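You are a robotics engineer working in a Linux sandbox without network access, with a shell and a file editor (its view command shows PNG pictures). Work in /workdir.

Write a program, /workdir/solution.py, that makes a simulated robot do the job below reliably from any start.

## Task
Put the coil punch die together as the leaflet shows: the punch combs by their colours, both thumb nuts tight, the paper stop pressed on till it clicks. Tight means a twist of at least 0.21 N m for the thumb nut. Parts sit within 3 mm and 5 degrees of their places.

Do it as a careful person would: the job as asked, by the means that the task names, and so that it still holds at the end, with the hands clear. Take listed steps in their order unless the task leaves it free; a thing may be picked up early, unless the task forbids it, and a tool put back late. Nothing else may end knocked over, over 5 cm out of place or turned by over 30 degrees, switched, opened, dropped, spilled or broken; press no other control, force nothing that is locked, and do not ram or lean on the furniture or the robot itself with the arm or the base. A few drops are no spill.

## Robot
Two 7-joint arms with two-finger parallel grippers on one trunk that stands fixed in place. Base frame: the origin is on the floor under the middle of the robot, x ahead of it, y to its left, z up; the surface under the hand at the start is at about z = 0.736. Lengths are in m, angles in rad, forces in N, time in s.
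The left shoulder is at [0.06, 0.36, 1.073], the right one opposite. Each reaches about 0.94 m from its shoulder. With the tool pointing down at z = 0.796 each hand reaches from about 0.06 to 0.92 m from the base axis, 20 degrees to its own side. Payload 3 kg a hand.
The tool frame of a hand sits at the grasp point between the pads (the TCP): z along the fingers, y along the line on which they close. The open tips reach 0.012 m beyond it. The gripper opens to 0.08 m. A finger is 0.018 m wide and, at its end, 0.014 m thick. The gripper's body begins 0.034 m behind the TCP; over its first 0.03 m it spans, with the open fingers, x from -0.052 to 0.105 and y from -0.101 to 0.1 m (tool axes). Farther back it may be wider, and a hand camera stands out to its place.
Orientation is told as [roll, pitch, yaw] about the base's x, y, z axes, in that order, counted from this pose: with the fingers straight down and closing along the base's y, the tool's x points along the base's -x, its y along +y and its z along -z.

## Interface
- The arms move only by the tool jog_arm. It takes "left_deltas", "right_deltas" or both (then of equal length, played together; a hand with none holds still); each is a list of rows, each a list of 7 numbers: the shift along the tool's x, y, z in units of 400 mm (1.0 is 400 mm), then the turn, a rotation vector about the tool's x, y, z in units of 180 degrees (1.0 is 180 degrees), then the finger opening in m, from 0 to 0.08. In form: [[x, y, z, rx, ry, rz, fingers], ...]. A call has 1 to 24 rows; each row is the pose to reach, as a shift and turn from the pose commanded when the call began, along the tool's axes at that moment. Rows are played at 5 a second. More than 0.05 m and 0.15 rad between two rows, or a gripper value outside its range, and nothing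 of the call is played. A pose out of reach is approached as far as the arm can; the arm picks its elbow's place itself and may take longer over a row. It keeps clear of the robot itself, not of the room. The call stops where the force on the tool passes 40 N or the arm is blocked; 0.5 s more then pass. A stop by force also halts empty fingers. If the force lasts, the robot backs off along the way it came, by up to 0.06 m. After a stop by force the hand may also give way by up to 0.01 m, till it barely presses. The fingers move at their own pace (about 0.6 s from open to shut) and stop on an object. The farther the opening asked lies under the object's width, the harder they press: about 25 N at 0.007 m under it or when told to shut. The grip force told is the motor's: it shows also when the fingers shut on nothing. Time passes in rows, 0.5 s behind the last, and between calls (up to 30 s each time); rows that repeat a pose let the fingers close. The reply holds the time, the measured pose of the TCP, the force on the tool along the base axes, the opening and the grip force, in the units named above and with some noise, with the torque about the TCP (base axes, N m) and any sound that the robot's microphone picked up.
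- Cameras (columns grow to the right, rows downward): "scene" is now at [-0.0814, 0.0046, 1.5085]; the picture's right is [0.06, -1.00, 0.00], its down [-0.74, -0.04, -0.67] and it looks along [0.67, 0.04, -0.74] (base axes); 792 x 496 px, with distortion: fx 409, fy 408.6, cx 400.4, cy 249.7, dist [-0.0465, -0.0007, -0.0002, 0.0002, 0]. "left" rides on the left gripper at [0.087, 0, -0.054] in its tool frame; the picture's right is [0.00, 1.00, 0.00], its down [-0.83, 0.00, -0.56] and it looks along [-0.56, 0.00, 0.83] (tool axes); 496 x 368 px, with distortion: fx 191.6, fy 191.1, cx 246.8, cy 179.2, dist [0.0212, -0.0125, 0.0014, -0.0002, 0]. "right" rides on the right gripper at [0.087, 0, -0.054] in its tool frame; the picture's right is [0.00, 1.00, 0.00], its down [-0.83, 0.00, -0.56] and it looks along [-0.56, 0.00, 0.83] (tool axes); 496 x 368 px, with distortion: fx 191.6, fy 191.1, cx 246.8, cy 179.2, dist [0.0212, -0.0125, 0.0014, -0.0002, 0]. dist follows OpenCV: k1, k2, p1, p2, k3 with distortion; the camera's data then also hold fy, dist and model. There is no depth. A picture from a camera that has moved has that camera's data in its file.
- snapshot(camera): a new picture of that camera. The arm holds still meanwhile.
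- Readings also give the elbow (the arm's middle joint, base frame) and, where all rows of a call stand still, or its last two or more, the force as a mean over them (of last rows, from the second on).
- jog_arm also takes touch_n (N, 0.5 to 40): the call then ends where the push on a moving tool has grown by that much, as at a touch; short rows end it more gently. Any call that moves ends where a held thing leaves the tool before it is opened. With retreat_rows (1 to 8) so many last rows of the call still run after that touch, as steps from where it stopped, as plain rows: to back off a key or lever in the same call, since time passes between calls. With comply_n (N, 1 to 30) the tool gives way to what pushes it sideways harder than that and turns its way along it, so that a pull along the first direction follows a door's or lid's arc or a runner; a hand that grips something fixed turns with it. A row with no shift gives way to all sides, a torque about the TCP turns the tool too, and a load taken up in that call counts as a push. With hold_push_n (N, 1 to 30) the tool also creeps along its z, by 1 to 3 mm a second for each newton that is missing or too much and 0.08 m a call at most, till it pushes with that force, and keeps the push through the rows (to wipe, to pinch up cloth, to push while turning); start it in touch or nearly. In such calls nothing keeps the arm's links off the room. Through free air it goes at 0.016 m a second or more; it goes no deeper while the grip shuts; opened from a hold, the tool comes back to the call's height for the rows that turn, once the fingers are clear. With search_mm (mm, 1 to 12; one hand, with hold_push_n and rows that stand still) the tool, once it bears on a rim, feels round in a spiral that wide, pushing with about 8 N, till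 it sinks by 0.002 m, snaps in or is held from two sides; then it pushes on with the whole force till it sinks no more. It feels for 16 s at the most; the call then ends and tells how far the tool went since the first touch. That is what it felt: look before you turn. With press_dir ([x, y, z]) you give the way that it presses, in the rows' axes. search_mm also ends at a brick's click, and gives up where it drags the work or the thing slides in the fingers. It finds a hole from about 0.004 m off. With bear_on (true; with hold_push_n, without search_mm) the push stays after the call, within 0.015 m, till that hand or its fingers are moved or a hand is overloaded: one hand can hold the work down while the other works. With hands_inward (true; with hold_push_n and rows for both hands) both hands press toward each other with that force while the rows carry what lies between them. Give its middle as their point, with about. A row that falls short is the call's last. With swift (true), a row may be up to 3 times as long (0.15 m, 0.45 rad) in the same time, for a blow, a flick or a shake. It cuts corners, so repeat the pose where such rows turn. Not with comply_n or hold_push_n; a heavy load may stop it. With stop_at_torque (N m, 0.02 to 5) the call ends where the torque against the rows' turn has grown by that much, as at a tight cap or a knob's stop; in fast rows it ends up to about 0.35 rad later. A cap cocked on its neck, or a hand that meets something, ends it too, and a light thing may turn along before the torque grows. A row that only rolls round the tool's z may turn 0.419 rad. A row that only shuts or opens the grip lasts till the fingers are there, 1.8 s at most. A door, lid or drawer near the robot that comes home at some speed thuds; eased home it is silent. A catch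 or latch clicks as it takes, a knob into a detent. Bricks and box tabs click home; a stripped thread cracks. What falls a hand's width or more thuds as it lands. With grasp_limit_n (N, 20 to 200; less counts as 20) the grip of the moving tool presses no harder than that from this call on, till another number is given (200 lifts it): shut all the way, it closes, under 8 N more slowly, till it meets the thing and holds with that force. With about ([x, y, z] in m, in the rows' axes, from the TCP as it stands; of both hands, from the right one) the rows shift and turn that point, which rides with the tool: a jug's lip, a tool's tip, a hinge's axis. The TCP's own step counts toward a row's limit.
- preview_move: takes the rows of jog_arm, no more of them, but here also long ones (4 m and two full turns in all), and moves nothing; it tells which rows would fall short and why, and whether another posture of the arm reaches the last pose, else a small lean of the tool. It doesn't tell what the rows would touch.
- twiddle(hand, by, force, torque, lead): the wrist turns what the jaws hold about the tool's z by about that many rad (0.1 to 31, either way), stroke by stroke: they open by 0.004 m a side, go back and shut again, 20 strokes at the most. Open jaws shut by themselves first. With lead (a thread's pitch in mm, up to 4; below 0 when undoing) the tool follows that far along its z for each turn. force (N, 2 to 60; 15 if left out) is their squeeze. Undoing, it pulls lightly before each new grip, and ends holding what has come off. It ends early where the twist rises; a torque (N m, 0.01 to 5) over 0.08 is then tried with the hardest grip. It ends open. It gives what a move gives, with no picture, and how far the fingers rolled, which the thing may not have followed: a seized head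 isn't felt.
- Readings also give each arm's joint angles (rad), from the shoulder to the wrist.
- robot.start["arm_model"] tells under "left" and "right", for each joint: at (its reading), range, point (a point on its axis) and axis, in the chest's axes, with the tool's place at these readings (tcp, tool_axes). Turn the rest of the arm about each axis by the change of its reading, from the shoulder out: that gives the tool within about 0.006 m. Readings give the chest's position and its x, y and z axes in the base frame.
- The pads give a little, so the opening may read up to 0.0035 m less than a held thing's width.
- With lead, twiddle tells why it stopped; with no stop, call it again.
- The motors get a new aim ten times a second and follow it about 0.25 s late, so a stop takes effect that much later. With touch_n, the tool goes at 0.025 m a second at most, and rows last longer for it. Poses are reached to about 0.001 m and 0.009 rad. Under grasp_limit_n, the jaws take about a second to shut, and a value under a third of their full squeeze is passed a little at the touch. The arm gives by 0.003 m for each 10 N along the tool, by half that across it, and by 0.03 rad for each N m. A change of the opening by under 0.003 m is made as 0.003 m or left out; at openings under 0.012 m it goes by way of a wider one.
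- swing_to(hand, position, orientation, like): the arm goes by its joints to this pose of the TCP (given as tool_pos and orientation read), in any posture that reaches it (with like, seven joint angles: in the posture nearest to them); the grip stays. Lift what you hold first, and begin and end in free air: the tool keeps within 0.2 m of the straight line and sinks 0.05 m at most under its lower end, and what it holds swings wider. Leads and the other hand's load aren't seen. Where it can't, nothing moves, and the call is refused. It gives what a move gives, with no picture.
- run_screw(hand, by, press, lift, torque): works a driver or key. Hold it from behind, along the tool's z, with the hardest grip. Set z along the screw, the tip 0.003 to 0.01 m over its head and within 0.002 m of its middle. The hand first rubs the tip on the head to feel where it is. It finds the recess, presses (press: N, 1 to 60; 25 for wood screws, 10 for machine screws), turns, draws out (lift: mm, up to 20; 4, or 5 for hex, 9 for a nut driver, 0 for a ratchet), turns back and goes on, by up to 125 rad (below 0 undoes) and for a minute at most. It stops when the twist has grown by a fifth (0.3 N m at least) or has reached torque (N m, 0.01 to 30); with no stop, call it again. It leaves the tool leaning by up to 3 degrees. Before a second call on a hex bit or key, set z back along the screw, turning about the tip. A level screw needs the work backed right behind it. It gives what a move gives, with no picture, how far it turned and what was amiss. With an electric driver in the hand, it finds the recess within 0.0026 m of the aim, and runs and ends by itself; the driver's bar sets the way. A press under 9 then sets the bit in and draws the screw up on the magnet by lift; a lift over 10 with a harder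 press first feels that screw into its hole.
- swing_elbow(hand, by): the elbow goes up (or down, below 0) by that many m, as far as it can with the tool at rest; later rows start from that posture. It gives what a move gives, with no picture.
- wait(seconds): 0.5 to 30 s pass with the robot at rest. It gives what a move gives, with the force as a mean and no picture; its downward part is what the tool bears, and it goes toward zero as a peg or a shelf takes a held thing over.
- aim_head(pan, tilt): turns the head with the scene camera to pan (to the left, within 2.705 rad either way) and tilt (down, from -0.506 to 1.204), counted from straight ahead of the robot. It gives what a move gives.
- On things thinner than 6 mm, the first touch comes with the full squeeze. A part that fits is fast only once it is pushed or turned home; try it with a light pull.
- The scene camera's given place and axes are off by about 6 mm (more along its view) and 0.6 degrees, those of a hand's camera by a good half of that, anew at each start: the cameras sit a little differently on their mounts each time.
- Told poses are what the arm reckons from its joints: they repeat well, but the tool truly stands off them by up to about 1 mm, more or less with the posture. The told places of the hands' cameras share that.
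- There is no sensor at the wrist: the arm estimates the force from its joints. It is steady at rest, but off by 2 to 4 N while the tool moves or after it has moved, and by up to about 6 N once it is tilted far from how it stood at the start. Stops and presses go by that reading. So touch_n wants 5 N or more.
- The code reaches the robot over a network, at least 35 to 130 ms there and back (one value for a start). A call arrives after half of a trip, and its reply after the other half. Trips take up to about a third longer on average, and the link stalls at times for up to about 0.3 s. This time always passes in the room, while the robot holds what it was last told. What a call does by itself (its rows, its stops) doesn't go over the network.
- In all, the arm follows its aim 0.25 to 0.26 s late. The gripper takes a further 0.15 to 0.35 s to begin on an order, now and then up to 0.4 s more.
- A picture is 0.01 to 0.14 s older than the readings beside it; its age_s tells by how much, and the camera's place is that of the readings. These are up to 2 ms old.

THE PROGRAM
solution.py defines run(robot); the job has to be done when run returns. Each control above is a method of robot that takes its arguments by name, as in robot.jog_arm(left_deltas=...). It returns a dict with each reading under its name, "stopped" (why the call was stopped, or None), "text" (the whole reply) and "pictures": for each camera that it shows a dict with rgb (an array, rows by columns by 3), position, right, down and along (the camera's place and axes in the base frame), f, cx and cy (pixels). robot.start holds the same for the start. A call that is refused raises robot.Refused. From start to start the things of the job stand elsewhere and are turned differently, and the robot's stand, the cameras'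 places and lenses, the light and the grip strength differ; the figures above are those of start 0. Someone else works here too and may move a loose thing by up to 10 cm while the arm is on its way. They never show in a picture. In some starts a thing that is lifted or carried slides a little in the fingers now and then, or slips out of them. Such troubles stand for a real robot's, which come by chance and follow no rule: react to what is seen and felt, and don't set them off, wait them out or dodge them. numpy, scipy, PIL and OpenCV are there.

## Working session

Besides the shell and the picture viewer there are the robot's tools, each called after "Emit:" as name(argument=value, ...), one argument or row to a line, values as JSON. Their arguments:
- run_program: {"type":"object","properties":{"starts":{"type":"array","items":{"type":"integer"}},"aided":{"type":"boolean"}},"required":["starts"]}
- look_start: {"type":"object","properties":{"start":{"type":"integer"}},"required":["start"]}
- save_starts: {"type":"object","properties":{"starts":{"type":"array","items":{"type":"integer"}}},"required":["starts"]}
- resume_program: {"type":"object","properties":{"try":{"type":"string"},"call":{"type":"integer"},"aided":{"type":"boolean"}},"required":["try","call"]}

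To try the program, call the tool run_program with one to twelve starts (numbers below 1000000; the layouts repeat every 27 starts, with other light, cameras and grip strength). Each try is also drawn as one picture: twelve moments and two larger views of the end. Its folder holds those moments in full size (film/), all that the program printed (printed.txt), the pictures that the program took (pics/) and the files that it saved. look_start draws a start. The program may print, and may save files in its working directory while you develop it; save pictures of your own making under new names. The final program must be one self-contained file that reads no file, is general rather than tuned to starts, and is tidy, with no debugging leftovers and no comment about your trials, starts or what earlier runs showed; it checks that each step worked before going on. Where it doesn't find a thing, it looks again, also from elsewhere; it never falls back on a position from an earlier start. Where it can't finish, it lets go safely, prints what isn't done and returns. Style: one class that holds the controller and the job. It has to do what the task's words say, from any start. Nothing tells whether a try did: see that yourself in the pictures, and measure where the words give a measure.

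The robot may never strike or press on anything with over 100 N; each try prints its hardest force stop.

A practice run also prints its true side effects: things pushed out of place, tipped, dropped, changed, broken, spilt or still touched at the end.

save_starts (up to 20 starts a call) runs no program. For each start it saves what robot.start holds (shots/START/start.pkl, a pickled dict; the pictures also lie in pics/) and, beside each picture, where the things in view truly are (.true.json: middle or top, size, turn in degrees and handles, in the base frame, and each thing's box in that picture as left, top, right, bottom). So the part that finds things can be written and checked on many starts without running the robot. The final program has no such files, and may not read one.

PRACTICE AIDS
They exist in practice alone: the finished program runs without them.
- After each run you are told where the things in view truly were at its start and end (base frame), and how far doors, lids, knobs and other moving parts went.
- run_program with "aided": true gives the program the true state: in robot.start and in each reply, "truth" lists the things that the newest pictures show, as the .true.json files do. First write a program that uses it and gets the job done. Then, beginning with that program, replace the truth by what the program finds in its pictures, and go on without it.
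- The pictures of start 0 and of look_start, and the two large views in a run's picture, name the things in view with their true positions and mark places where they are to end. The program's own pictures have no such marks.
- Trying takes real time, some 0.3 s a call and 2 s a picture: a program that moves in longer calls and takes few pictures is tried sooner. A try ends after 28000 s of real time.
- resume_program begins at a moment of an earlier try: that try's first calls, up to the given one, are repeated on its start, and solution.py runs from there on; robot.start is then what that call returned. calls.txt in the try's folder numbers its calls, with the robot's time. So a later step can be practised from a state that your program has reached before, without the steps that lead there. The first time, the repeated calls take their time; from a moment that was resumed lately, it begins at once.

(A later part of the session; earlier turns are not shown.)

View /workdir/tmp/m.png

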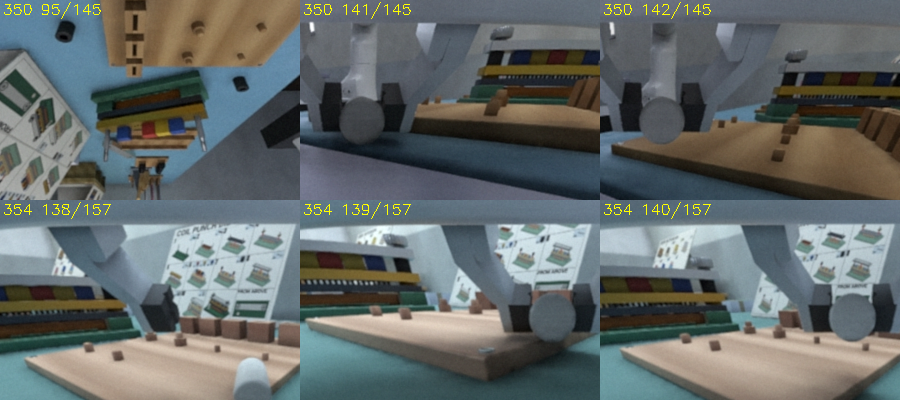

